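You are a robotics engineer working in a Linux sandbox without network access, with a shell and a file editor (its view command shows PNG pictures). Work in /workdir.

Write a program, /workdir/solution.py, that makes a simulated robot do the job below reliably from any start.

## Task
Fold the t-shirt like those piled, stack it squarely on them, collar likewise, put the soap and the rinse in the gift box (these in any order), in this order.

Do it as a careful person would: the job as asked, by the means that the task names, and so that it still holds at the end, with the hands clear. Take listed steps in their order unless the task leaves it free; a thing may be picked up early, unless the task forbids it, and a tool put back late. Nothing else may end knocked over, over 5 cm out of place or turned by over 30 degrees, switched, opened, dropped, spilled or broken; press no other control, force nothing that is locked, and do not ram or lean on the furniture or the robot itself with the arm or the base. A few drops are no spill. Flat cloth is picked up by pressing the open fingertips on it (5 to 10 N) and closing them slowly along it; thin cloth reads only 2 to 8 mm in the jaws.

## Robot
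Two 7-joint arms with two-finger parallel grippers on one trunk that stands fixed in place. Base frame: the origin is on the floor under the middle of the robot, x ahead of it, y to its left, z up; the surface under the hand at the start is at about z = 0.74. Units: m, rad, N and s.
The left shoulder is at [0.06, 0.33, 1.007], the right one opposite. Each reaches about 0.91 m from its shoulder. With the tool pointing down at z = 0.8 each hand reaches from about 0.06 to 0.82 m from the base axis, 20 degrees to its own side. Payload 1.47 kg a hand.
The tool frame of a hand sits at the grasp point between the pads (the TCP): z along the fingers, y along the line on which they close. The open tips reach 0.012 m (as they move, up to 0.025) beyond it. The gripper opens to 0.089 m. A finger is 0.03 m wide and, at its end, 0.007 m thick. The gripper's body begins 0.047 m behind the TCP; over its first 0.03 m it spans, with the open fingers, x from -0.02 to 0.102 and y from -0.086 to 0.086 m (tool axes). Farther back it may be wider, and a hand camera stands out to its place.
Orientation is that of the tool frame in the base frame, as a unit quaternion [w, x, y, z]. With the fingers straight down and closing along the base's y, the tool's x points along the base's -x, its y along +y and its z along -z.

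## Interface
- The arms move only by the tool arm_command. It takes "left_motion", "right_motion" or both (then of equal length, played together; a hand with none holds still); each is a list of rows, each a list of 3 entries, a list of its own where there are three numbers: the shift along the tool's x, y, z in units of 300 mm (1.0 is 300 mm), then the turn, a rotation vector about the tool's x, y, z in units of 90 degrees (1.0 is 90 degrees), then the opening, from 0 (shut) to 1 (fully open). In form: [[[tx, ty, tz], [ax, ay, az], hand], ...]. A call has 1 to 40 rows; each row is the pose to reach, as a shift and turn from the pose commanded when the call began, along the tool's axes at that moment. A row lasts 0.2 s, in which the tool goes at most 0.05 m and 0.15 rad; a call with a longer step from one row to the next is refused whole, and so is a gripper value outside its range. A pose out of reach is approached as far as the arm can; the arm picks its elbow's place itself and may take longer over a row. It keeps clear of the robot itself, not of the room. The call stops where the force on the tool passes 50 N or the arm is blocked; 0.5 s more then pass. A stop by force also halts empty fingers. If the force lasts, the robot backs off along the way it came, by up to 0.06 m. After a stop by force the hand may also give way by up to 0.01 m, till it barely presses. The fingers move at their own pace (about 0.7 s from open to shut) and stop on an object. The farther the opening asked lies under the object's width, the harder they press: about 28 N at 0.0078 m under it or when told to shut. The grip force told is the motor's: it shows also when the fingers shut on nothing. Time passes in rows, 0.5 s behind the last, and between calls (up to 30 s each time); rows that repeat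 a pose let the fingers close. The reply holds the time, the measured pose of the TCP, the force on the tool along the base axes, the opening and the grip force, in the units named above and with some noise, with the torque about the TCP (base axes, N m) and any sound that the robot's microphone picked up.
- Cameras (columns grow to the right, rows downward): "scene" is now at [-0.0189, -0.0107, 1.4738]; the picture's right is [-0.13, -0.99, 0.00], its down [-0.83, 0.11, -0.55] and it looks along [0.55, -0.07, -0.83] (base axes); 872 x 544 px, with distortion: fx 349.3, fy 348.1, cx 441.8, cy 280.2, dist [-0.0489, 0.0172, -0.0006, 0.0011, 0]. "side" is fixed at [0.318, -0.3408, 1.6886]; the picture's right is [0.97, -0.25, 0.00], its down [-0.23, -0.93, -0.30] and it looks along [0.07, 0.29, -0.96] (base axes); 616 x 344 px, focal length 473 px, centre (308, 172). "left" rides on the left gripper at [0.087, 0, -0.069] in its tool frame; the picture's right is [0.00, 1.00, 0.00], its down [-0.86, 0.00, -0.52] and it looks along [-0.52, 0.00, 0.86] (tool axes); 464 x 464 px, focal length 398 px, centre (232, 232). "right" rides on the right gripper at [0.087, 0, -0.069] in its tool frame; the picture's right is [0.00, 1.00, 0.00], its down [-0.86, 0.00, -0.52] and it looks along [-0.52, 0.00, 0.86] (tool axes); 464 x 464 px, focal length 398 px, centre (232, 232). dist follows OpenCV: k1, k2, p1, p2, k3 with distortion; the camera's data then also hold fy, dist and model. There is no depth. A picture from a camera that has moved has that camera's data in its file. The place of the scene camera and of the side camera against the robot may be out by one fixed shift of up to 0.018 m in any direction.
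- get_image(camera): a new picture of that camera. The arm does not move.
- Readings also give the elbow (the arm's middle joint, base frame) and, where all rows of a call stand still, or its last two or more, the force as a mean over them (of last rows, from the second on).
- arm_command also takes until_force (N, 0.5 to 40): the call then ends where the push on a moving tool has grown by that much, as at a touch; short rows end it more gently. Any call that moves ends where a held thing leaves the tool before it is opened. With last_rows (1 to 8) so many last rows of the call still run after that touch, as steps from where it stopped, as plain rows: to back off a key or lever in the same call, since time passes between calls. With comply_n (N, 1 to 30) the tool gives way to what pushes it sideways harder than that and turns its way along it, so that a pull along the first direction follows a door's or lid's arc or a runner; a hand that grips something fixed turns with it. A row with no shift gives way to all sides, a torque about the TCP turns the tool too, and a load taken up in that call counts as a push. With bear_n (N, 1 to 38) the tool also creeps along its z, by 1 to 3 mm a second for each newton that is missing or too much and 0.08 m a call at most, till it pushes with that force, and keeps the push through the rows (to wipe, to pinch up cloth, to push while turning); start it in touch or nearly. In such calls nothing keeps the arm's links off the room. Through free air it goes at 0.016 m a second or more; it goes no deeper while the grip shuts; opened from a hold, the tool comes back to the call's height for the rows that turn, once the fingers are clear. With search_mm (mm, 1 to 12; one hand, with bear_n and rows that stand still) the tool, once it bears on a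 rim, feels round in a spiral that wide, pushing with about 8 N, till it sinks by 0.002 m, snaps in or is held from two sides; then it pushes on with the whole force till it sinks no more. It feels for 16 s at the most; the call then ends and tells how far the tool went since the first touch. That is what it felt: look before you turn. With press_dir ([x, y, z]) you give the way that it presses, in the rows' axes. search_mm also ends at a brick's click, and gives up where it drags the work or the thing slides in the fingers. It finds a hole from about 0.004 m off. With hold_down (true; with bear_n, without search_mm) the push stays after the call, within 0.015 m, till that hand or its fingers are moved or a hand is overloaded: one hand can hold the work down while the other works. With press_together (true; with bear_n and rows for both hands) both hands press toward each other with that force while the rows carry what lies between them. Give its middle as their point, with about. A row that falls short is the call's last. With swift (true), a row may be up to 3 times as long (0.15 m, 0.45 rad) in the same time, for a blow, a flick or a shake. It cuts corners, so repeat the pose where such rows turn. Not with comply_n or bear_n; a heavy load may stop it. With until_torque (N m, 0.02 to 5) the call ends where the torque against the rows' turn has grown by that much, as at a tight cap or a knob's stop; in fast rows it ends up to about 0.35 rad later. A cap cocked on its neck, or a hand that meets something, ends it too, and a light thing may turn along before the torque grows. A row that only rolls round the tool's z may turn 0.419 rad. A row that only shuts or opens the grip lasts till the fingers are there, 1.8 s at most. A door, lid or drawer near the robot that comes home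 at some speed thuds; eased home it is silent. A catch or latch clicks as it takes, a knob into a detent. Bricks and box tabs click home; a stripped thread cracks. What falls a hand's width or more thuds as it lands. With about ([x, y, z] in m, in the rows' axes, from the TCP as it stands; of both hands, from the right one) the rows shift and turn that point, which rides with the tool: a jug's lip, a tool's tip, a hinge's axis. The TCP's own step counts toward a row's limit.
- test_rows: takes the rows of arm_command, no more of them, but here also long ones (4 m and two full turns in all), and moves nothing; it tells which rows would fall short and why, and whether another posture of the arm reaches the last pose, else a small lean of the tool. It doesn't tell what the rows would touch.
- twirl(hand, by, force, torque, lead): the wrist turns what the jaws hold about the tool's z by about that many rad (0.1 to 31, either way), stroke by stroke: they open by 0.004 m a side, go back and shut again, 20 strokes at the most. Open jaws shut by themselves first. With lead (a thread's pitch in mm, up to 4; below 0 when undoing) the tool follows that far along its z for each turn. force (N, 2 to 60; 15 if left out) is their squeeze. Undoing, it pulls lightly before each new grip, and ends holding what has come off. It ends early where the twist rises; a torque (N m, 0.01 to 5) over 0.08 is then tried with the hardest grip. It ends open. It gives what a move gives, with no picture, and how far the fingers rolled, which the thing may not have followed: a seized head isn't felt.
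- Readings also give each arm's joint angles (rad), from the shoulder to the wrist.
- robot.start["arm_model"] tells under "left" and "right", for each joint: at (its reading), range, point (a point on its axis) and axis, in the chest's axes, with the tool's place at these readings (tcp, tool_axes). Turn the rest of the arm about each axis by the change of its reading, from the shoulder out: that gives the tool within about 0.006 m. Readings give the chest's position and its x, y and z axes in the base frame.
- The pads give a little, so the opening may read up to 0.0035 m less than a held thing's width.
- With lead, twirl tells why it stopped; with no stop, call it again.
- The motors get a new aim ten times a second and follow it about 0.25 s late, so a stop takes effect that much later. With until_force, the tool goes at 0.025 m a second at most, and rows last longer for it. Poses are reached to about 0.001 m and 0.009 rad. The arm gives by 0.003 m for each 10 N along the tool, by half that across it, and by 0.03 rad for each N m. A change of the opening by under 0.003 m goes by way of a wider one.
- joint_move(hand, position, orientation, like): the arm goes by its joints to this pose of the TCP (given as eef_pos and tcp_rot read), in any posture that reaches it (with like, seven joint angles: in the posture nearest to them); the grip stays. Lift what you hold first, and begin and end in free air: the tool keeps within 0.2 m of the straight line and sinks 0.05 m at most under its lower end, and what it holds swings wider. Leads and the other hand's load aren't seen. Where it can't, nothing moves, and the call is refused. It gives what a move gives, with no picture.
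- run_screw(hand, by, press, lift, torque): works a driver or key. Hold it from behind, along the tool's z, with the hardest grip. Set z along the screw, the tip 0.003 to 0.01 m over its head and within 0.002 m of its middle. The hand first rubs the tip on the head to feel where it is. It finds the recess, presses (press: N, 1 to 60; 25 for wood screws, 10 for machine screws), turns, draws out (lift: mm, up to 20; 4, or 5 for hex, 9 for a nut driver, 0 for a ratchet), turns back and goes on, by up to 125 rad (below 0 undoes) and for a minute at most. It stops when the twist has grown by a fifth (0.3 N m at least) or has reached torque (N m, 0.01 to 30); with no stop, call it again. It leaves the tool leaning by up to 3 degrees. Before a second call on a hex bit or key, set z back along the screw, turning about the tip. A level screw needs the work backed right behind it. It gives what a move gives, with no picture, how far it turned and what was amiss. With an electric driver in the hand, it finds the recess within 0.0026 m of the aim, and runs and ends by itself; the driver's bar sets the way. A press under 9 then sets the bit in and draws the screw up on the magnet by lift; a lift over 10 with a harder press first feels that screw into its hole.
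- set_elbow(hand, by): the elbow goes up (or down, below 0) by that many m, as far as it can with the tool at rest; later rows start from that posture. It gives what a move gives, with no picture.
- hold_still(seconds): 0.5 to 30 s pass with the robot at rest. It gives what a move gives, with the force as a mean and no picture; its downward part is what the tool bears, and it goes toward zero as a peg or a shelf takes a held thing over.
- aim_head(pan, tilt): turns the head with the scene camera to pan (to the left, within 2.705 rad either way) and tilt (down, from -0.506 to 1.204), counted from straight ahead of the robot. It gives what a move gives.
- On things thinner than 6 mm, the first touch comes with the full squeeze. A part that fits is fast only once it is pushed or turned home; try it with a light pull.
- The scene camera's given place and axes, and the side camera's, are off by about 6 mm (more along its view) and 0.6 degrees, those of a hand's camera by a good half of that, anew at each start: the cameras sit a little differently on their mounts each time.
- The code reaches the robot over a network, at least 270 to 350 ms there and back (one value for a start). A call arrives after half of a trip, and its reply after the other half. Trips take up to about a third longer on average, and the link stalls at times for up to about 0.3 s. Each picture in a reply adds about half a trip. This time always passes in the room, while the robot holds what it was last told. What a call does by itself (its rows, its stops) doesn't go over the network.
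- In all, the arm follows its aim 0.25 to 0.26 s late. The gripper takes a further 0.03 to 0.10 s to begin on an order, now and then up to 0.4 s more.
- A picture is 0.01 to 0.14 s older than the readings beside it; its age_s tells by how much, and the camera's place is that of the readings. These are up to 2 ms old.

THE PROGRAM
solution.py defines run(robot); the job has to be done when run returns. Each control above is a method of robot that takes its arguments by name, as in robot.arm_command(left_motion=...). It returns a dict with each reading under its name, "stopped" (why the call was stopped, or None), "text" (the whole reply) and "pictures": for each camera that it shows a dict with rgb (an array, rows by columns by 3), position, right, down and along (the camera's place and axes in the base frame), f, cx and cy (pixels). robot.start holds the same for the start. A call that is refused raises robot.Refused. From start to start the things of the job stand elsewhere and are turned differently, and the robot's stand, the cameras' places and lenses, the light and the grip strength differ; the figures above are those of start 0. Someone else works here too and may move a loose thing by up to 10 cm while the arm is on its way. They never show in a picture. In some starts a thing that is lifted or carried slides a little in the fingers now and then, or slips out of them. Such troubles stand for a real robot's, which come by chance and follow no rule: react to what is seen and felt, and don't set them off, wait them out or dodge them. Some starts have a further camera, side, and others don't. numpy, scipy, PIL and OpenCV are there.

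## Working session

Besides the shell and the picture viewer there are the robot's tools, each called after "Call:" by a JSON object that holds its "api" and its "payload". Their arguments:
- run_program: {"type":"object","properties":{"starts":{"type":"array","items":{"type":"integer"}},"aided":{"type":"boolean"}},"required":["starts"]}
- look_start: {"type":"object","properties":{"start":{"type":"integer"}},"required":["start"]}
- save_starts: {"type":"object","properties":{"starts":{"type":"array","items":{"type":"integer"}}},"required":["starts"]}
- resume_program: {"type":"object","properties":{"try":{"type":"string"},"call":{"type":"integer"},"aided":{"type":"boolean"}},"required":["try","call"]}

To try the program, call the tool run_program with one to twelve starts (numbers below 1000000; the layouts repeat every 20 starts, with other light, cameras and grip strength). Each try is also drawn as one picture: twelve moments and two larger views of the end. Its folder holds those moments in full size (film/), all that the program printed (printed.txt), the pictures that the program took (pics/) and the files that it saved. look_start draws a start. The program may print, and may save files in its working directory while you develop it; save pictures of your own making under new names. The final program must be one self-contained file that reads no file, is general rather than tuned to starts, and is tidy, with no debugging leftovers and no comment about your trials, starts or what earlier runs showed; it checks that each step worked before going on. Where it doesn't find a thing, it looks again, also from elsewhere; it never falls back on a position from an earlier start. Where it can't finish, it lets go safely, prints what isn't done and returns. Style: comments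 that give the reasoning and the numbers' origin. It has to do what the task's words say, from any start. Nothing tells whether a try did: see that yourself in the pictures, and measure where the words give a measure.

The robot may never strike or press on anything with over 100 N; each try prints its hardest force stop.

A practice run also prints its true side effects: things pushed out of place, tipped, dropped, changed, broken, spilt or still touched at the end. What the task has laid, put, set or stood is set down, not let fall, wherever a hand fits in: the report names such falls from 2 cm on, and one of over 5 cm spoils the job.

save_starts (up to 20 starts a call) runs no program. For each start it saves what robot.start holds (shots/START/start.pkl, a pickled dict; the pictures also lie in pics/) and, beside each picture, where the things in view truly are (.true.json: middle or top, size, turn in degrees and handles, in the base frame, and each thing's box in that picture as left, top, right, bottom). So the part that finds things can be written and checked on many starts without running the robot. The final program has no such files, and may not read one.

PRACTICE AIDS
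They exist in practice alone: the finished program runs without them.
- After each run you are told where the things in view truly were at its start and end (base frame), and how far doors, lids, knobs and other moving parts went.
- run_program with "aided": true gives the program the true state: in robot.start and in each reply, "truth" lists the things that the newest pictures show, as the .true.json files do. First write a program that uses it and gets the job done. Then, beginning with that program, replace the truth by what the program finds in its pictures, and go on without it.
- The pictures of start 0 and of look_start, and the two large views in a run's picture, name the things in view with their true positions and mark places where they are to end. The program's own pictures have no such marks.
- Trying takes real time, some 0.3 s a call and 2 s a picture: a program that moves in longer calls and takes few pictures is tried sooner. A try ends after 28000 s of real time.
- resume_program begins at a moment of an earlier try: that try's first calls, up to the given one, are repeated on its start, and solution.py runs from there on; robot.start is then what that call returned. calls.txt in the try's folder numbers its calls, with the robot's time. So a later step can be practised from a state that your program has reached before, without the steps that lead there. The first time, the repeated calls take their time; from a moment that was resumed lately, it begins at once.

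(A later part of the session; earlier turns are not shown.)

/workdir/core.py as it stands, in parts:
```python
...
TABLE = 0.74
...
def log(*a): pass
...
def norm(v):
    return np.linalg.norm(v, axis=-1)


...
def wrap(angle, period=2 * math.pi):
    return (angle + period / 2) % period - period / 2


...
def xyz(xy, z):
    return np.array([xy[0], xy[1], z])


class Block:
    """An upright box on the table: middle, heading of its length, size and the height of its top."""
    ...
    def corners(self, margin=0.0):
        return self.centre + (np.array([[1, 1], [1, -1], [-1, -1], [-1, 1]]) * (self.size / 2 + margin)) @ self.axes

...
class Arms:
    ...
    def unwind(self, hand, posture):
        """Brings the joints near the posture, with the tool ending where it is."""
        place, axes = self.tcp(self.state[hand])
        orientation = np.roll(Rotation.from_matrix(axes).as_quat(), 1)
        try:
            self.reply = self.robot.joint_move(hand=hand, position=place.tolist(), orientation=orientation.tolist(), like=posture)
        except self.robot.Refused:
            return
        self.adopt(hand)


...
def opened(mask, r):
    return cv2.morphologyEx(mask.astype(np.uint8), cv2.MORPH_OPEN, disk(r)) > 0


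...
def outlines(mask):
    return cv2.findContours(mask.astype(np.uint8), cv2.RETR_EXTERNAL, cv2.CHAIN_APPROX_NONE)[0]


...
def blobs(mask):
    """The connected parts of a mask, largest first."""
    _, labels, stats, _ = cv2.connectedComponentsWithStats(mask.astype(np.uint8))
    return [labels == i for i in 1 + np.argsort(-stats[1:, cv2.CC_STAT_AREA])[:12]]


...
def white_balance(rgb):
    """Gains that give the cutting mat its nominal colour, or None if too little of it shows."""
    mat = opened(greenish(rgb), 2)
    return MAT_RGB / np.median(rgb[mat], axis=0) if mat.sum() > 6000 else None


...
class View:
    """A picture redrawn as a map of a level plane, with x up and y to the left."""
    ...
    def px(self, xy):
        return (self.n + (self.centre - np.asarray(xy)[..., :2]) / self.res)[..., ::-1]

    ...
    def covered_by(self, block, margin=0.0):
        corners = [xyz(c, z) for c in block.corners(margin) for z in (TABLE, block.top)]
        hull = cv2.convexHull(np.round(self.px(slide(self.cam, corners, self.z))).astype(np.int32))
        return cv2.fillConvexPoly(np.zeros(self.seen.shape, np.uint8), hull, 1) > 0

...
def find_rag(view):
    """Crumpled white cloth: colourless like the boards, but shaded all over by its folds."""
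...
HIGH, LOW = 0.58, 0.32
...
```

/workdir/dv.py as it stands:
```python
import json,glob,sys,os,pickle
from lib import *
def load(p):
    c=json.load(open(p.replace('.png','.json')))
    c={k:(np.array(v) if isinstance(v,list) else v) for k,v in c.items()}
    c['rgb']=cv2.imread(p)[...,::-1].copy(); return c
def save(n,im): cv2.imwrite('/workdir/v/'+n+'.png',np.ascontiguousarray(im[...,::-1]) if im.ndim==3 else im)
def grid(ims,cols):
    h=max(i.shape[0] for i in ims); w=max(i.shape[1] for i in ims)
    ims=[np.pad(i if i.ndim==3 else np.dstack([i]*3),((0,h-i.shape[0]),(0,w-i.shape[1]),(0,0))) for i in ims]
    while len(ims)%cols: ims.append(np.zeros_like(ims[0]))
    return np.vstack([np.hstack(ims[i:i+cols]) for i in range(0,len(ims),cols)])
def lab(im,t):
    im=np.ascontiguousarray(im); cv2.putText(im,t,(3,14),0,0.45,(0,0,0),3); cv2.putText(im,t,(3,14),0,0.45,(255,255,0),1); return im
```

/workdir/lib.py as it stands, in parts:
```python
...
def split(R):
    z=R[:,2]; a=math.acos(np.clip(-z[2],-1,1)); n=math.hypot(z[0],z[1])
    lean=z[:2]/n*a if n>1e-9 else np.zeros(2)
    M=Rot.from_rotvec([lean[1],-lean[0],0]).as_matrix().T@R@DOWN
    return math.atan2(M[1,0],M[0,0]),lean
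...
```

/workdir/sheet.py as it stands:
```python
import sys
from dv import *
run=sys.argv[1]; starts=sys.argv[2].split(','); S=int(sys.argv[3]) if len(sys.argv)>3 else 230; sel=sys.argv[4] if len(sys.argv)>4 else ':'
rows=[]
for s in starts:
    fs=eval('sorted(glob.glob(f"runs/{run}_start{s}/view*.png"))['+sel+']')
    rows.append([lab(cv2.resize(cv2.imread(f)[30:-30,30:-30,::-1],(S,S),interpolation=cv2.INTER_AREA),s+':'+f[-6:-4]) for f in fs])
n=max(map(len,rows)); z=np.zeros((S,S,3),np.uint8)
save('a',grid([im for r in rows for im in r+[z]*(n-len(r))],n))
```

```bash
cd /workdir && python sheet.py 025 478 && grep -E "^(fit|flat|side|half|packet|rims|fold plan|shifted|stacked|face|in place)" runs/025_start478/log.txt | cut -c1-220; ls runs/025_start478
```

```text
fit Pose([0.478, 0.1311],77.4,-1,misfit 0.820) 0.030223999999999997
fit Pose([0.4791, 0.0605],180.2,-1,misfit 0.389) 0.09111999999999999
fit Pose([0.468, -0.0263],180.9,1,misfit 0.066) 0.13588
in place [-0.267 -0.277 -0.279] [-0.017 -0.018]
flat Pose([0.468, -0.0263],180.9,1,misfit 0.066) 
rims [-0.132 -0.227] [-0.155  0.03 ] 0.0945
fold plan 4.8 extra 2.0 ('right', 'left')
side Pose([0.468, -0.0263],180.9,1,misfit 0.066) 
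shifted Pose([0.475, -0.0338],176.8,1,misfit 0.039)
rims [ 0.162 -0.244] [0.237 0.033] 0.0995
fold plan 6.47 extra 2.0 ('right', 'left')
side Pose([0.475, -0.0338],176.8,1,misfit 0.039) 
rims None [-0.125  0.072] 0.0895
fold plan 20.05 extra 20 ('right',)
side Pose([0.475, -0.0338],176.8,1,misfit 0.039) 
fold plan 0.52 extra 0.0 ('right', 'left')
half Pose([0.475, -0.0338],176.8,1,misfit 0.039) 
packet Block([0.672, -0.0246],347.9,[0.23, 0.189],0.758) Pose([0.6102, -0.0007],345.5,-1,misfit 0.165) stray 0.011394320234786454
face (array([-0.008,  0.066]), np.float64(0.041852585232809325))
stacked Pose([0.4157, 0.3803],341.8,-1,misfit 0.120) Block([0.4758, 0.3523],344.2,[0.23, 0.189],0.828) off [ 0.011 -0.001] 1.647163846140572 stray 0.01614528365528206
calls.txt
film
film.png
log.txt
pics
printed.txt
solution.py
view00.pkl
view00.png
view01.pkl
view01.png
view02.pkl
view02.png
view03.pkl
view03.png
view04.pkl
view04.png
view05.pkl
view05.png
view06.pkl
view06.png
view07.pkl
view07.png
```

View /workdir/v/a.png

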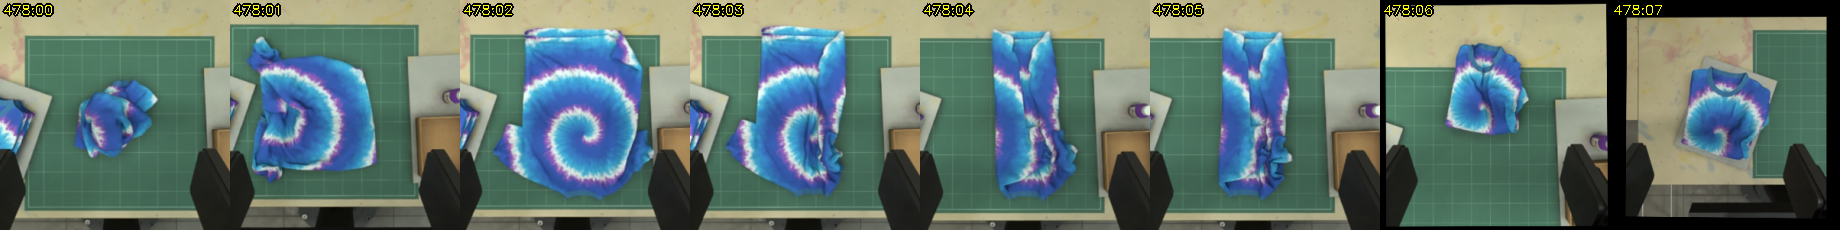

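```bash
cd /workdir && python - <<E
import cv2, numpy as np
ims=[cv2.resize(cv2.imread(f'runs/025_start478/view{i:02d}.png')[40:320,40:320],(560,560),interpolation=cv2.INTER_CUBIC) for i in (2,3,5,6)]
cv2.imwrite('v/a.png',np.vstack([np.hstack(ims[:2]),np.hstack(ims[2:])]))
E
cat packs.py folds.py; cat sum.sh
```

```text
import sys
from dv import *
ims=[]
for d in sorted(glob.glob(f'runs/{sys.argv[1]}')):
    L=open(d+'/log.txt').read().split('\n'); v=None; pk=None; st=None
    for l in L:
        if l.startswith('view'): v=int(l.split()[1])
        if l.startswith('packet'): pk=v
        if l.startswith('stacked'): st=v
    if st is None: continue
    for k in (pk,st):
        im=cv2.imread(f'{d}/view{k:02d}.png')[85:-85,85:-85,::-1]
        ims.append(lab(cv2.resize(im,(250,250),interpolation=cv2.INTER_CUBIC),f'{d[-3:]}:{k}'))
save('a',grid(ims,6))
import sys,re,glob,ast
for d in sorted(glob.glob(f'runs/{sys.argv[1]}_start*')):
    L=open(d+'/log.txt').read().replace('np.float64','').replace('array','').split('\n'); out=[]; cur=None
    for i,l in enumerate(L):
        if l.startswith('packet') and len(sys.argv)<3: break
        if l.startswith('rims'): rims=l[5:]
        if l.startswith('fold plan'): cur=[re.sub(r'\s+',' ',re.sub(r'(\.\d{3})\d+',r'\1',rims)) if rims else 'HALF','x%.1f'%float(l.split()[4]),'c'+l.split()[2]]; rims=None
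        if cur and '] pinch' in l: cur.append(' '.join(f'{h}:z{z} l{float(a):.2f},{float(b):.2f} g{float(g)*1000:.1f}' for h,z,a,b,g in re.findall(r'([lr]):\[[^,]*, [^,]*, ([^]]*)\] y=\S* l=\[([^,]*), ([^]]*)\] g=(\S*)',l) if float(z)<0.9).replace('z0.','z'))
        if cur and l.startswith(('side','half')):
            u=ast.literal_eval(L[i+1].split('u: ')[1]); 
            print(d[-3:],' '.join(cur),'|',' '.join('%d:%d'%tuple(u[v]) for v in (-0.24,-0.12,0,0.06,0.11)) if l.startswith('side') else ''); cur=None
cd /workdir; cat runs/$1_*/printed.txt | head; for d in runs/$1_*; do echo -n "${d: -3} leant=$(grep -c leant $d/log.txt) E=$(grep -oE 'l:\[[^r]*E=[-0-9.]+' $d/log.txt | sed 's/.*E=//' | sort -g | tail -1) c=$(grep -oE '^c=[-0-9.]+' $d/log.txt | sed 's/c=//' | sort -g | head -1) "; grep -hE "^(packet|stacked)" $d/log.txt | sed -E 's/Pose\([^)]*misfit/m/; s/stacked (m [0-9.]+)\) Block\([^)]*\)/| \1/; s/packet Block\(\[[^]]*\],/P /; s/([0-9]\.[0-9]{3})[0-9]+/\1/g' | tr '\n' ' '; echo; done
```

View /workdir/v/a.png

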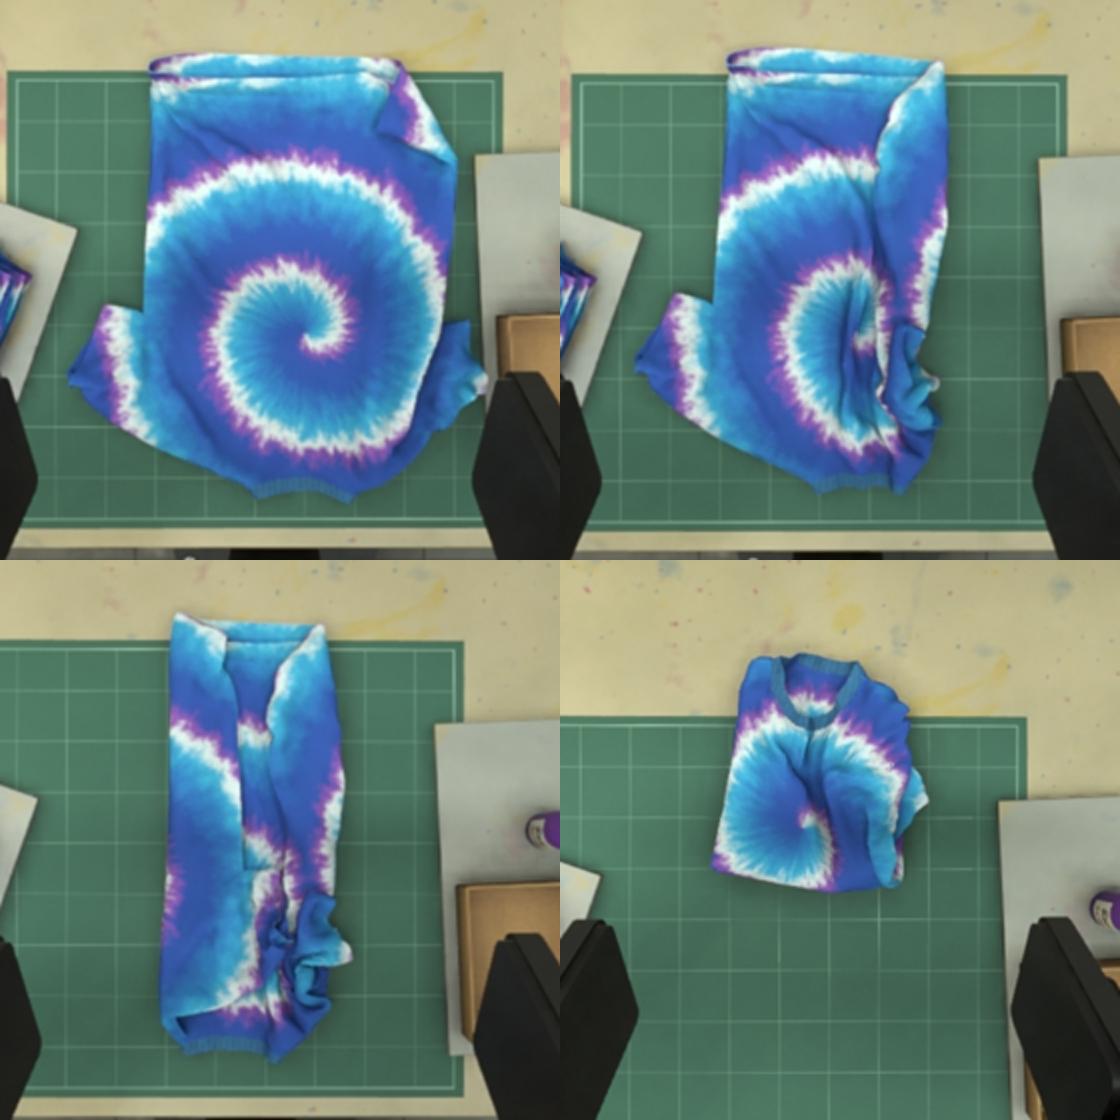

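```bash
cd /workdir && cat > st.py <<'E'
import sys,re,glob,ast
rows=[]
for d in sorted(sum((glob.glob(f'runs/{r}_start*') for r in sys.argv[1:]),[])):
    L=open(d+'/log.txt').read().replace('np.float64','').replace('array','').split('\n')
    o=None
    for i,l in enumerate(L):
        if l.startswith('flat'):
            u=ast.literal_eval(L[i+1].split('u: ')[1]); m=float(l.split('misfit ')[1].strip(') '))
            o=dict(m=m,R=min(u[v][0] for v in (0,0.06,0.11)),L=max(u[v][1] for v in (0,0.06,0.11)),rims=[])
        if l.startswith('rims') and o: 
            x=re.findall(r'\[\s*(-?[\d.]+)\s+(-?[\d.]+)\s*\]',l); s=[a for a,b in x if float(b)>-0.1]
            o['rims'].append(round(float(s[0])*1000) if s else None)
        if l.startswith('packet') and o:
            pm=float(re.search(r'misfit ([\d.]+)',l)[1]); sz=re.search(r'\],[-\d.]+,(\[[^]]*\])',l)[1]
            rows.append((pm,d[5:8]+':'+d[-3:],o['m'],o['R'],o['L'],o['rims'],sz,round(float(l.split()[-1]),3))); o=None
for r in sorted(rows): print(*r)
E
python st.py 019 020 021 025 2>&1 | tail -60; ls runs | sed 's/_start.*//' | uniq -c | tail -12
```

```text
0.035 021:449 0.026 -235.0 203.0 [-195, None, 210] [0.223, 0.189] 0.003
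0.049 025:465 0.017 -200.0 223.0 [-198, 225, 229] [0.223, 0.185] 0.006
0.055 021:441 0.032 -223.0 223.0 [-201, 206] [0.212, 0.177] 0.002
0.057 021:450 0.022 -201.0 201.0 [-201, 202] [0.23, 0.181] 0.02
0.057 025:475 0.032 -202.0 212.0 [-201, 212] [0.219, 0.176] 0.002
0.058 021:457 0.024 -224.0 248.0 [-192, 242] [0.217, 0.19] 0.002
0.059 025:470 0.021 -190.0 207.0 [-183, 215] [0.218, 0.179] 0.004
0.063 025:464 0.04 -224.0 216.0 [-199, 223] [0.219, 0.194] 0.002
0.068 021:447 0.066 -198.0 198.0 [-200, 207] [0.223, 0.181] 0.018
0.07 025:472 0.043 -229.0 239.0 [-200, 240] [0.231, 0.172] 0.003
0.074 021:451 0.019 -195.0 225.0 [-197, 230] [0.23, 0.176] 0.015
0.085 025:479 0.033 -207.0 219.0 [-201, -128, 220, -119] [0.231, 0.18] 0.006
0.093 025:466 0.034 -201.0 206.0 [-205, 214] [0.232, 0.177] 0.002
0.099 021:453 0.034 -196.0 191.0 [-199, 196] [0.23, 0.188] 0.003
0.102 025:462 0.031 -221.0 243.0 [-184, -182, 239, 234, 232] [0.215, 0.188] 0.018
0.103 021:454 0.02 -196.0 218.0 [-179, None, 217] [0.238, 0.196] 0.005
0.106 025:468 0.033 -215.0 233.0 [-203, 245] [0.223, 0.167] 0.008
0.107 021:443 0.022 -235.0 241.0 [-228, 239] [0.229, 0.177] 0.002
0.111 021:456 0.016 -233.0 243.0 [-201, -121, 238, -118] [0.23, 0.187] 0.009
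0.112 025:474 0.028 -192.0 208.0 [-192, 219, None] [0.217, 0.169] 0.005
0.121 021:442 0.045 -216.0 230.0 [-199, None, 219] [0.206, 0.188] 0.013
0.144 025:460 0.018 -198.0 203.0 [-200, 201] [0.242, 0.169] 0.01
0.165 025:478 0.066 -183.0 233.0 [-155, 237, -125] [0.23, 0.189] 0.011
0.168 021:444 0.02 -201.0 200.0 [-198, -133, 212] [0.218, 0.212] 0.014
      1 015
     12 016
      1 017
      8 018
      4 019
      1 020
     12 021
      1 022
      1 023
      1 024
     12 025
      1 fake
```

```bash
cd /workdir && ls shots | tr '\n' ' '; ls shots/0 shots/0/pics; python - <<E
import json
t=json.load(open('shots/0/pics/000_scene.true.json'))
for x in (t if isinstance(t,list) else t.get('things',t)): print(x)
E
cat dv.py | head -40; ls runs/025_start474/pics | head -50 | tr '\n' ' '
```

```text
0 1 10 11 12 13 14 15 16 17 18 19 2 3 4 5 6 7 8 9 shots/0:
T.pkl
pics
start.pkl

shots/0/pics:
000_left.json
000_left.png
000_left.true.json
000_right.json
000_right.png
000_right.true.json
000_scene.json
000_scene.png
000_scene.true.json
000_side.json
000_side.png
000_side.true.json
{'name': 'tie-dyed t-shirt', 'centre': [0.455, 0.016, 0.772], 'corners': [[0.356, 0.06, 0.742], [0.526, -0.083, 0.744], [0.556, -0.035, 0.744], [0.407, 0.133, 0.748]], 'top_z': 0.851, 'own_corners': [[0.534, 0.021, 0.741], [0.462, 0.012, 0.741], [0.406, 0.114, 0.741], [0.51, -0.061, 0.741]], 'lies_open': 0.21, 'neck': [0.371, 0.038, 0.745], 'box': [356, 247, 440, 324]}
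{'name': 'soap', 'centre': [0.541, -0.335, 0.761], 'size': [0.04, 0.062, 0.024], 'yaw': -105.0, 'tilt': 0, 'foot_top_z': [0.749, 0.773], 'box': [525, 230, 542, 254]}
{'name': 'gift box', 'top': [0.348, -0.293, 0.753], 'size': [0.119, 0.144], 'yaw': -93.0}
{'name': 'rinse', 'centre': [0.579, -0.168, 0.758], 'size': [0.036, 0.036, 0.073], 'yaw': 179.0, 'tilt': 90, 'foot_top_z': [0.732, 0.783], 'box': [455, 230, 483, 245]}
{'name': 'bandana', 'centre': [0.586, -0.46, 0.765], 'corners': [[0.492, -0.407, 0.747], [0.52, -0.503, 0.772], [0.708, -0.466, 0.741], [0.666, -0.413, 0.741]], 'top_z': 0.816, 'own_corners': [[0.565, -0.48, 0.741], [0.492, -0.407, 0.747], [0.572, -0.509, 0.765], [0.708, -0.466, 0.741]], 'lies_open': 0.17, 'box': [545, 198, 598, 257]}
{'name': 'gift board', 'centre': [0.418, -0.297, 0.744], 'size': [0.15, 0.33, 0.009], 'yaw': -93.0, 'tilt': 0, 'foot_top_z': [0.74, 0.749], 'box': [491, 233, 579, 349]}
{'name': 'folded stock shirt', 'centre': [0.422, 0.398, 0.801], 'size': [0.189, 0.229, 0.021], 'yaw': -114.0, 'tilt': 0, 'foot_top_z': [0.79, 0.811], 'box': [176, 261, 291, 356]}
{'name': 'gift box', 'centre': [0.348, -0.293, 0.766], 'size': [0.125, 0.15, 0.035], 'yaw': -93.0, 'tilt': 0, 'foot_top_z': [0.749, 0.784], 'box': [506, 272, 576, 339]}
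{'name': 'folded stock shirt', 'centre': [0.419, 0.393, 0.78], 'size': [0.189, 0.229, 0.021], 'yaw': -113.0, 'tilt': 0, 'foot_top_z': [0.77, 0.791], 'box': [184, 275, 296, 361]}
{'name': 'folded stock shirt', 'centre': [0.428, 0.397, 0.759], 'size': [0.189, 0.229, 0.021], 'yaw': -115.0, 'tilt': 0, 'foot_top_z': [0.747, 0.771], 'box': [230, 278, 299, 362]}
{'name': 'market board', 'centre': [0.426, 0.395, 0.744], 'size': [0.235, 0.29, 0.009], 'yaw': -114.0, 'tilt': 0, 'foot_top_z': [0.74, 0.749], 'box': [166, 255, 320, 385]}
import json,glob,sys,os,pickle
from lib import *
def load(p):
    c=json.load(open(p.replace('.png','.json')))
    c={k:(np.array(v) if isinstance(v,list) else v) for k,v in c.items()}
    c['rgb']=cv2.imread(p)[...,::-1].copy(); return c
def save(n,im): cv2.imwrite('/workdir/v/'+n+'.png',np.ascontiguousarray(im[...,::-1]) if im.ndim==3 else im)
def grid(ims,cols):
    h=max(i.shape[0] for i in ims); w=max(i.shape[1] for i in ims)
    ims=[np.pad(i if i.ndim==3 else np.dstack([i]*3),((0,h-i.shape[0]),(0,w-i.shape[1]),(0,0))) for i in ims]
    while len(ims)%cols: ims.append(np.zeros_like(ims[0]))
    return np.vstack([np.hstack(ims[i:i+cols]) for i in range(0,len(ims),cols)])
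def lab(im,t):
    im=np.ascontiguousarray(im); cv2.putText(im,t,(3,14),0,0.45,(0,0,0),3); cv2.putText(im,t,(3,14),0,0.45,(255,255,0),1); return im
000_left.json 000_left.png 000_right.json 000_right.png 000_scene.json 000_scene.png 000_side.json 000_side.png 005_scene.json 005_scene.png 007_left.json 007_left.png 009_left.json 009_left.png 012_left.json 012_left.png 016_right.json 016_right.png 018_right.json 018_right.png 021_right.json 021_right.png 023_right.json 023_right.png 026_right.json 026_right.png 028_right.json 028_right.png 031_right.json 031_right.png 033_right.json 033_right.png 047_right.json 047_right.png 050_right.json 050_right.png 064_right.json 064_right.png 066_right.json 066_right.png 079_right.json 079_right.png 081_right.json 081_right.png 084_scene.json 084_scene.png 086_left.json 086_left.png 103_left.json 103_left.png 
```

```bash
cd /workdir && python - <<E
import json,glob,math
from core import *
for n in range(20):
    T={}
    for f in glob.glob(f'shots/{n}/pics/*.true.json'):
        t=json.load(open(f)); 
        for x in (t if isinstance(t,list) else t.get('things',t)):
            if 'centre' in x and 'size' in x: T[x['name']]=Block(x['centre'],math.radians(x['yaw']),x['size'][:2],0)
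    b,g,m=T['gift box'],T['gift board'],T['market board']
    print(n,'box ymax %.3f board ymax %.3f  out %.3f  lane %.3f'%(b.corners()[:,1].max(),g.corners()[:,1].max(),g.corners()[:,1].max()-b.corners()[:,1].max(), m.corners()[:,1].min()-b.corners()[:,1].max()), 'rel',np.round((b.centre-g.centre)@g.axes.T,3),round(math.degrees(wrap(b.angle-g.angle,math.pi/2))), 'board',g)
E
```

```text
0 box ymax -0.227 board ymax -0.213  out 0.013  lane 0.455 rel [-0.   -0.07] 0 board Block([0.418, -0.297],-93.0,[0.15, 0.33],0.000)
1 box ymax -0.176 board ymax -0.164  out 0.012  lane 0.447 rel [-0.001 -0.07 ] 0 board Block([0.498, -0.242],-91.0,[0.15, 0.33],0.000)
2 box ymax -0.330 board ymax -0.314  out 0.016  lane 0.409 rel [ 0.001 -0.07 ] 0 board Block([0.5, -0.392],-89.0,[0.15, 0.33],0.000)
3 box ymax -0.238 board ymax -0.223  out 0.015  lane 0.528 rel [-0.   -0.07] 0 board Block([0.458, -0.301],-89.0,[0.15, 0.33],0.000)Traceback (most recent call last):
  File "<stdin>", line 9, in <module>
KeyError: 'market board'
```

```bash
cd /workdir && grep -n -B6 -A8 "pinch STOP" runs/025_start474/log.txt | cut -c1-330; cat runs/025_start474/printed.txt | head; grep -E "^(survey|berth)" runs/025_start474/log.txt | cut -c1-400
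```

```text
101-tips ((array([0.377, 0.012]), 1.026840773369764, 0.31461846828460693), (array([ 0.365, -0.299]), -2.956895556843209, 0.3364190459251404))
102-lay plan [np.float64(1.1), np.float64(1.0), np.float64(9.2), np.float64(2.9), np.float64(1.1), np.float64(1.2), np.float64(3.2), np.float64(2.6), np.float64(2.0), np.float64(2.0), np.float64(1013.2), np.float64(1012.4)]
103-c=0.09[  751s t=210.7] travel  l:[0.66, 0.42, 1.0] y=3.14 l=[0.0, 0.0] g=0.0890 F=[-0.2, 0.1, 0.0] e=0.01 E=0.36,-0.2,0.5,0.1 r:[0.66, -0.42, 1.0] y=3.14 l=[0.0, 0.0] g=0.0884 F=[-0.3, 0.3, -0.5] e=0.00 E=-0.36,-0.2,0.5,0.0
104-c=0.23[  757s t=213.7] travel  l:[0.366, 0.024, 0.855] y=2.60 l=[0.0, 0.0] g=0.0398 F=[-0.7, 1.1, -0.7] e=0.00 E=0.29,0.2,-0.0,0.6 r:[0.349, -0.301, 0.855] y=1.76 l=[-0.03, 0.18] g=0.0406 F=[0.8, 0.4, 0.4] e=0.01 E=-0.32,-0.1,-0.5,0.1
105-c=0.22[  760s t=215.6] travel  l:[0.377, 0.012, 0.791] y=2.60 l=[0.0, 0.0] g=0.0398 F=[1.3, -0.5, 0.4] e=0.03 E=0.28,0.3,0.2,0.5 r:[0.365, -0.299, 0.791] y=1.76 l=[-0.03, 0.18] g=0.0406 F=[0.7, -0.1, 0.6] e=0.01 E=-0.32,-0.1,-0.2,0.1
106-c=0.22[  778s t=218.1] touch  l:[0.377, 0.012, 0.75] y=2.60 l=[0.0, 0.0] g=0.0398 F=[-0.3, -0.3, 0.7] e=0.04 E=0.27,0.3,0.3,0.5 r:[0.365, -0.299, 0.75] y=1.76 l=[-0.03, 0.18] g=0.0406 F=[-0.4, -0.2, 0.3] e=0.01 E=-0.33,-0.1,-0.1,0.1
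107:c=0.22[  813s t=220.1] pinch STOP l:[0.379, 0.012, 0.742] y=2.59 l=[0.0, 0.0] g=0.0027 F=[0.4, -0.3, 0.2] e=0.04 E=0.26,0.3,0.3,0.5 r:[0.368, -0.298, 0.752] y=1.75 l=[-0.03, 0.17] g=0.0023 F=[0.3, -0.7, -0.1] e=0.01 E=-0.33,-0.1,-0.1,0.1
108-   > stops so far: 1, the hardest at 50 N
109-   > stopped in row 5 (right hand): the force on the tool passed its limit at 50 N (the readings are from after the stop); the commanded pose is now the measured one
110-c=0.22[  836s t=221.8] release  l:[0.379, 0.012, 0.777] y=2.59 l=[0.0, 0.0] g=0.0396 F=[0.3, 0.1, 0.0] e=0.03 E=0.28,0.3,0.2,0.5 r:[0.368, -0.298, 0.787] y=1.75 l=[-0.03, 0.17] g=0.0399 F=[0.7, 0.1, 0.3] e=0.01 E=-0.32,-0.1,-0.2,0.1
111-   > stops so far: 1, the hardest at 50 N
112-c=0.22[  847s t=223.2] travel  l:[0.365, 0.026, 0.855] y=2.59 l=[0.0, 0.0] g=0.0396 F=[0.2, 0.2, 0.0] e=0.00 E=0.29,0.2,-0.0,0.6 r:[0.351, -0.3, 0.855] y=1.75 l=[-0.03, 0.17] g=0.0399 F=[0.1, 0.0, 0.1] e=0.01 E=-0.31,-0.1,-0.5,0.1
113-   > stops so far: 1, the hardest at 50 N
114-c=0.23[  851s t=226.2] travel  l:[0.66, 0.42, 1.0] y=3.14 l=[0.0, 0.0] g=0.0887 F=[-0.1, -1.3, -0.6] e=0.01 E=0.36,-0.2,0.5,0.1 r:[0.66, -0.42, 1.0] y=3.14 l=[0.0, 0.0] g=0.0886 F=[-1.2, 0.5, -0.6] e=0.00 E=-0.36,-0.2,0.5,0.0
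115-   > stops so far: 1, the hardest at 50 N
survey 0.286 {'pile': Block([0.5077, 0.2222],-4.4,[0.232, 0.199],0.813), 'gift box': Block([0.5277, -0.3211],91.3,[0.146, 0.122],0.784), 'rinse': Block([0.6538, -0.2267],0.0,[0.036, 0.036],0.822), 'soap': Block([0.686, -0.353],99.7,[0.062, 0.04],0.770), 'rag': Block([0.7054, -0.5603],163.3,[0.202, 0.105],0.800)}
berth (np.float64(-0.3665911349039032), np.float64(0.09803856892974974)) Block([0.5277, -0.4411],91.3,[0.146, 0.122],0.784)
```

```bash
cd /workdir && cat > bd.py <<'E'
import json,glob,math
from dv import *
from core import *
def truth(n):
    T={}
    for f in glob.glob(f'shots/{n}/pics/*.true.json'):
        t=json.load(open(f)); 
        for x in (t if isinstance(t,list) else t.get('things',t)):
            if 'centre' in x and 'size' in x: T[x['name']]=Block(x['centre'],math.radians(x['yaw']),x['size'][:2],0)
    return T
if __name__=='__main__':
  for n in range(20):
    T=truth(n); print(n,T.get('gift box'),T.get('gift board'),T.get('market board'))
E
python bd.py
```

```text
0 Block([0.348, -0.293],-93.0,[0.125, 0.15],0.000) Block([0.418, -0.297],-93.0,[0.15, 0.33],0.000) Block([0.426, 0.395],-114.0,[0.235, 0.29],0.000)
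1 Block([0.428, -0.24],-91.0,[0.125, 0.15],0.000) Block([0.498, -0.242],-91.0,[0.15, 0.33],0.000) Block([0.488, 0.44],-64.0,[0.235, 0.29],0.000)
2 Block([0.43, -0.394],-89.0,[0.125, 0.15],0.000) Block([0.5, -0.392],-89.0,[0.15, 0.33],0.000) Block([0.529, 0.204],-87.0,[0.235, 0.29],0.000)
3 Block([0.388, -0.302],-89.0,[0.125, 0.15],0.000) Block([0.458, -0.301],-89.0,[0.15, 0.33],0.000) Block([0.455, 0.426],-98.0,[0.235, 0.29],0.000)
4 Block([0.355, -0.31],-88.0,[0.125, 0.15],0.000) Block([0.425, -0.308],-88.0,[0.15, 0.33],0.000) None
5 Block([0.34, -0.207],-97.0,[0.125, 0.15],0.000) Block([0.409, -0.215],-97.0,[0.15, 0.33],0.000) None
6 Block([0.348, -0.273],-88.0,[0.125, 0.15],0.000) Block([0.418, -0.271],-88.0,[0.15, 0.33],0.000) None
7 Block([0.463, -0.406],-88.0,[0.125, 0.15],0.000) Block([0.533, -0.403],-88.0,[0.15, 0.33],0.000) None
8 Block([0.332, -0.334],-92.0,[0.125, 0.15],0.000) Block([0.402, -0.337],-92.0,[0.15, 0.33],0.000) None
9 Block([0.446, -0.399],-93.0,[0.125, 0.15],0.000) Block([0.516, -0.403],-93.0,[0.15, 0.33],0.000) Block([0.51, 0.211],-106.0,[0.235, 0.29],0.000)
10 Block([0.372, -0.389],-93.0,[0.125, 0.15],0.000) Block([0.442, -0.393],-93.0,[0.15, 0.33],0.000) Block([0.418, 0.282],-81.0,[0.235, 0.29],0.000)
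11 Block([0.476, -0.122],-80.0,[0.125, 0.15],0.000) Block([0.403, -0.243],-92.0,[0.15, 0.33],0.000) Block([0.405, 0.427],-107.0,[0.235, 0.29],0.000)
12 Block([0.398, -0.283],-90.0,[0.125, 0.15],0.000) Block([0.468, -0.283],-90.0,[0.15, 0.33],0.000) Block([0.423, 0.393],-95.0,[0.235, 0.29],0.000)
13 Block([0.352, -0.275],-101.0,[0.125, 0.15],0.000) Block([0.42, -0.289],-101.0,[0.15, 0.33],0.000) None
14 Block([0.524, -0.321],-179.0,[0.125, 0.15],0.000) Block([0.518, -0.383],-90.0,[0.15, 0.33],0.000) Block([0.526, 0.217],-97.0,[0.235, 0.29],0.000)
15 Block([0.357, -0.313],-90.0,[0.125, 0.15],0.000) Block([0.427, -0.313],-90.0,[0.15, 0.33],0.000) Block([0.424, 0.307],-88.0,[0.235, 0.29],0.000)
16 Block([0.519, -0.339],-89.0,[0.125, 0.15],0.000) Block([0.589, -0.337],-89.0,[0.15, 0.33],0.000) Block([0.556, 0.357],-73.0,[0.235, 0.29],0.000)
17 Block([0.348, -0.333],-90.0,[0.125, 0.15],0.000) Block([0.418, -0.333],-90.0,[0.15, 0.33],0.000) Block([0.446, 0.288],-62.0,[0.235, 0.29],0.000)
18 Block([0.411, -0.288],-87.0,[0.125, 0.15],0.000) Block([0.481, -0.285],-87.0,[0.15, 0.33],0.000) Block([0.47, 0.349],-109.0,[0.235, 0.29],0.000)
19 Block([0.35, -0.304],-91.0,[0.125, 0.15],0.000) Block([0.42, -0.305],-91.0,[0.15, 0.33],0.000) None
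```

```bash
cd /workdir && cat > t13.py <<'E'
from bd import *
import re
def grey(view): return (np.abs(view.red - 1.04) < 0.14) & (np.abs(view.green - 1.06) < 0.1) & (view.rgb[..., 1] > 70)
def find_board(view, rag):
    """The board under the gifts: the largest colourless patch beside the rag."""
    mask = grey(view) & ~(view.covered_by(rag) if rag else np.zeros_like(view.seen))
    parts = [p for p in blobs(opened(mask, 3)) if p.sum() * view.res ** 2 > 0.002]
    return parts, mask
ims=[]
for d in sorted(glob.glob('runs/021_*')+glob.glob('runs/025_*'),key=lambda d:int(d[-3:])%20):
    l=[l for l in open(d+'/log.txt') if l.startswith('survey')][0]
    th=eval(l[l.index('{'):],dict(Block=lambda c,a,s,t:Block(c,math.radians(a),s,t)))
    aim=th['gift box'].centre+[0.1,-0.14]; best=None
    for f in sorted(glob.glob(d+'/pics/*_right.json')):
        c=json.load(open(f)); e=norm(np.array(c['position'])-xyz(aim,TABLE+HIGH))
        if best is None or e<best[0]-0.002: best=(e,f)
    cam=load(best[1].replace('.json','.png')); g=white_balance(cam['rgb'])
    if g is None:
        for f in sorted(glob.glob(d+'/pics/*_right.png')):
            if f>best[1]: break
            gg=white_balance(cv2.imread(f)[...,::-1]); g=gg if gg is not None else g
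    cam['gain']=g if g is not None else np.ones(3)
    v=View(cam,aim); pickle.dump((v,th),open(f'v/bb{d[-3:]}.pkl','wb'))
    parts,mask=find_board(v,th.get('rag'))
    im=np.clip(v.rgb,0,255).astype(np.uint8).copy()
    for p in parts: cv2.drawContours(im,outlines(p),-1,(255,0,0),1)
    cv2.polylines(im,[v.px(truth(int(d[-3:])%20)['gift board'].corners()).round().astype(np.int32)],True,(0,0,255),1)
    ims.append(lab(im[20:-20,10:-70],d[-3:]+' %.2f'%best[0]))
save('a',grid(ims,6))
E
python t13.py
```

```text
(no output)
```

View /workdir/v/a.png

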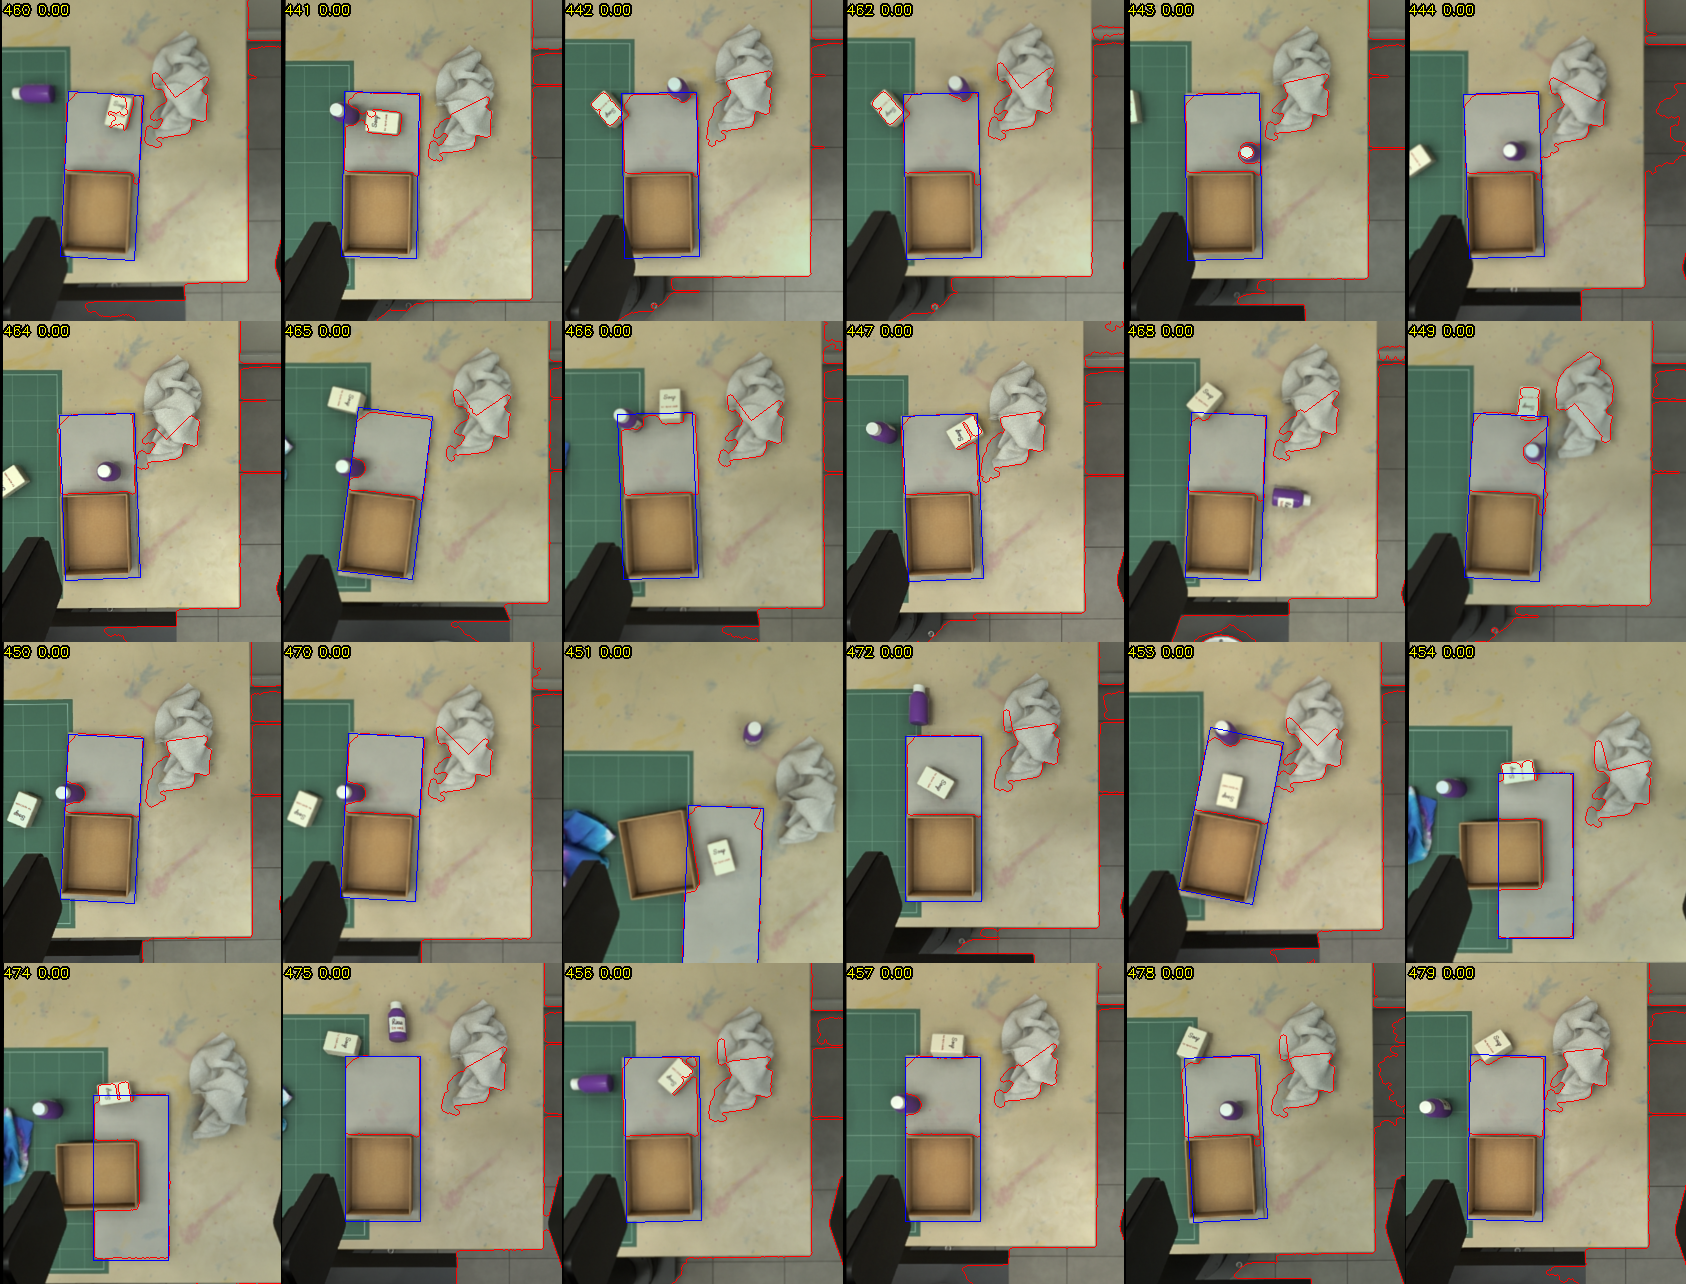

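```bash
cd /workdir && cat > t14.py <<'E'
from bd import *
ims=[]
for f in sorted(glob.glob('v/bb*.pkl'),key=lambda d:int(d[-7:-4])%20):
    v,th=pickle.load(open(f,'rb'))
    im=np.clip(v.rgb,0,255).astype(np.uint8).copy()
    for r,c in ((th.get('rag'),(255,0,0)),(find_rag(v),(0,0,255))):
        if r: cv2.polylines(im,[v.px(r.corners()).round().astype(np.int32)],True,c,1)
    print(f[-7:-4],th.get('rag'),find_rag(v))
    ims.append(lab(im[20:-120,110:-70],f[-7:-4]))
save('a',grid(ims,8))
E
python t14.py | head -5
```

```text
460 Block([0.6475, -0.4568],125.0,[0.101, 0.1],0.800) Block([0.6475, -0.4568],125.0,[0.101, 0.1],0.800)
441 Block([0.6907, -0.4],116.6,[0.137, 0.108],0.800) Block([0.6909, -0.4004],116.6,[0.138, 0.108],0.800)
462 Block([0.7445, -0.5615],126.3,[0.099, 0.093],0.800) Block([0.7445, -0.5615],126.3,[0.099, 0.093],0.800)
442 Block([0.7517, -0.5664],103.5,[0.106, 0.096],0.800) Block([0.7516, -0.5663],103.5,[0.106, 0.096],0.800)
443 Block([0.7074, -0.463],102.5,[0.11, 0.097],0.800) Block([0.7074, -0.463],102.5,[0.11, 0.097],0.800)
```

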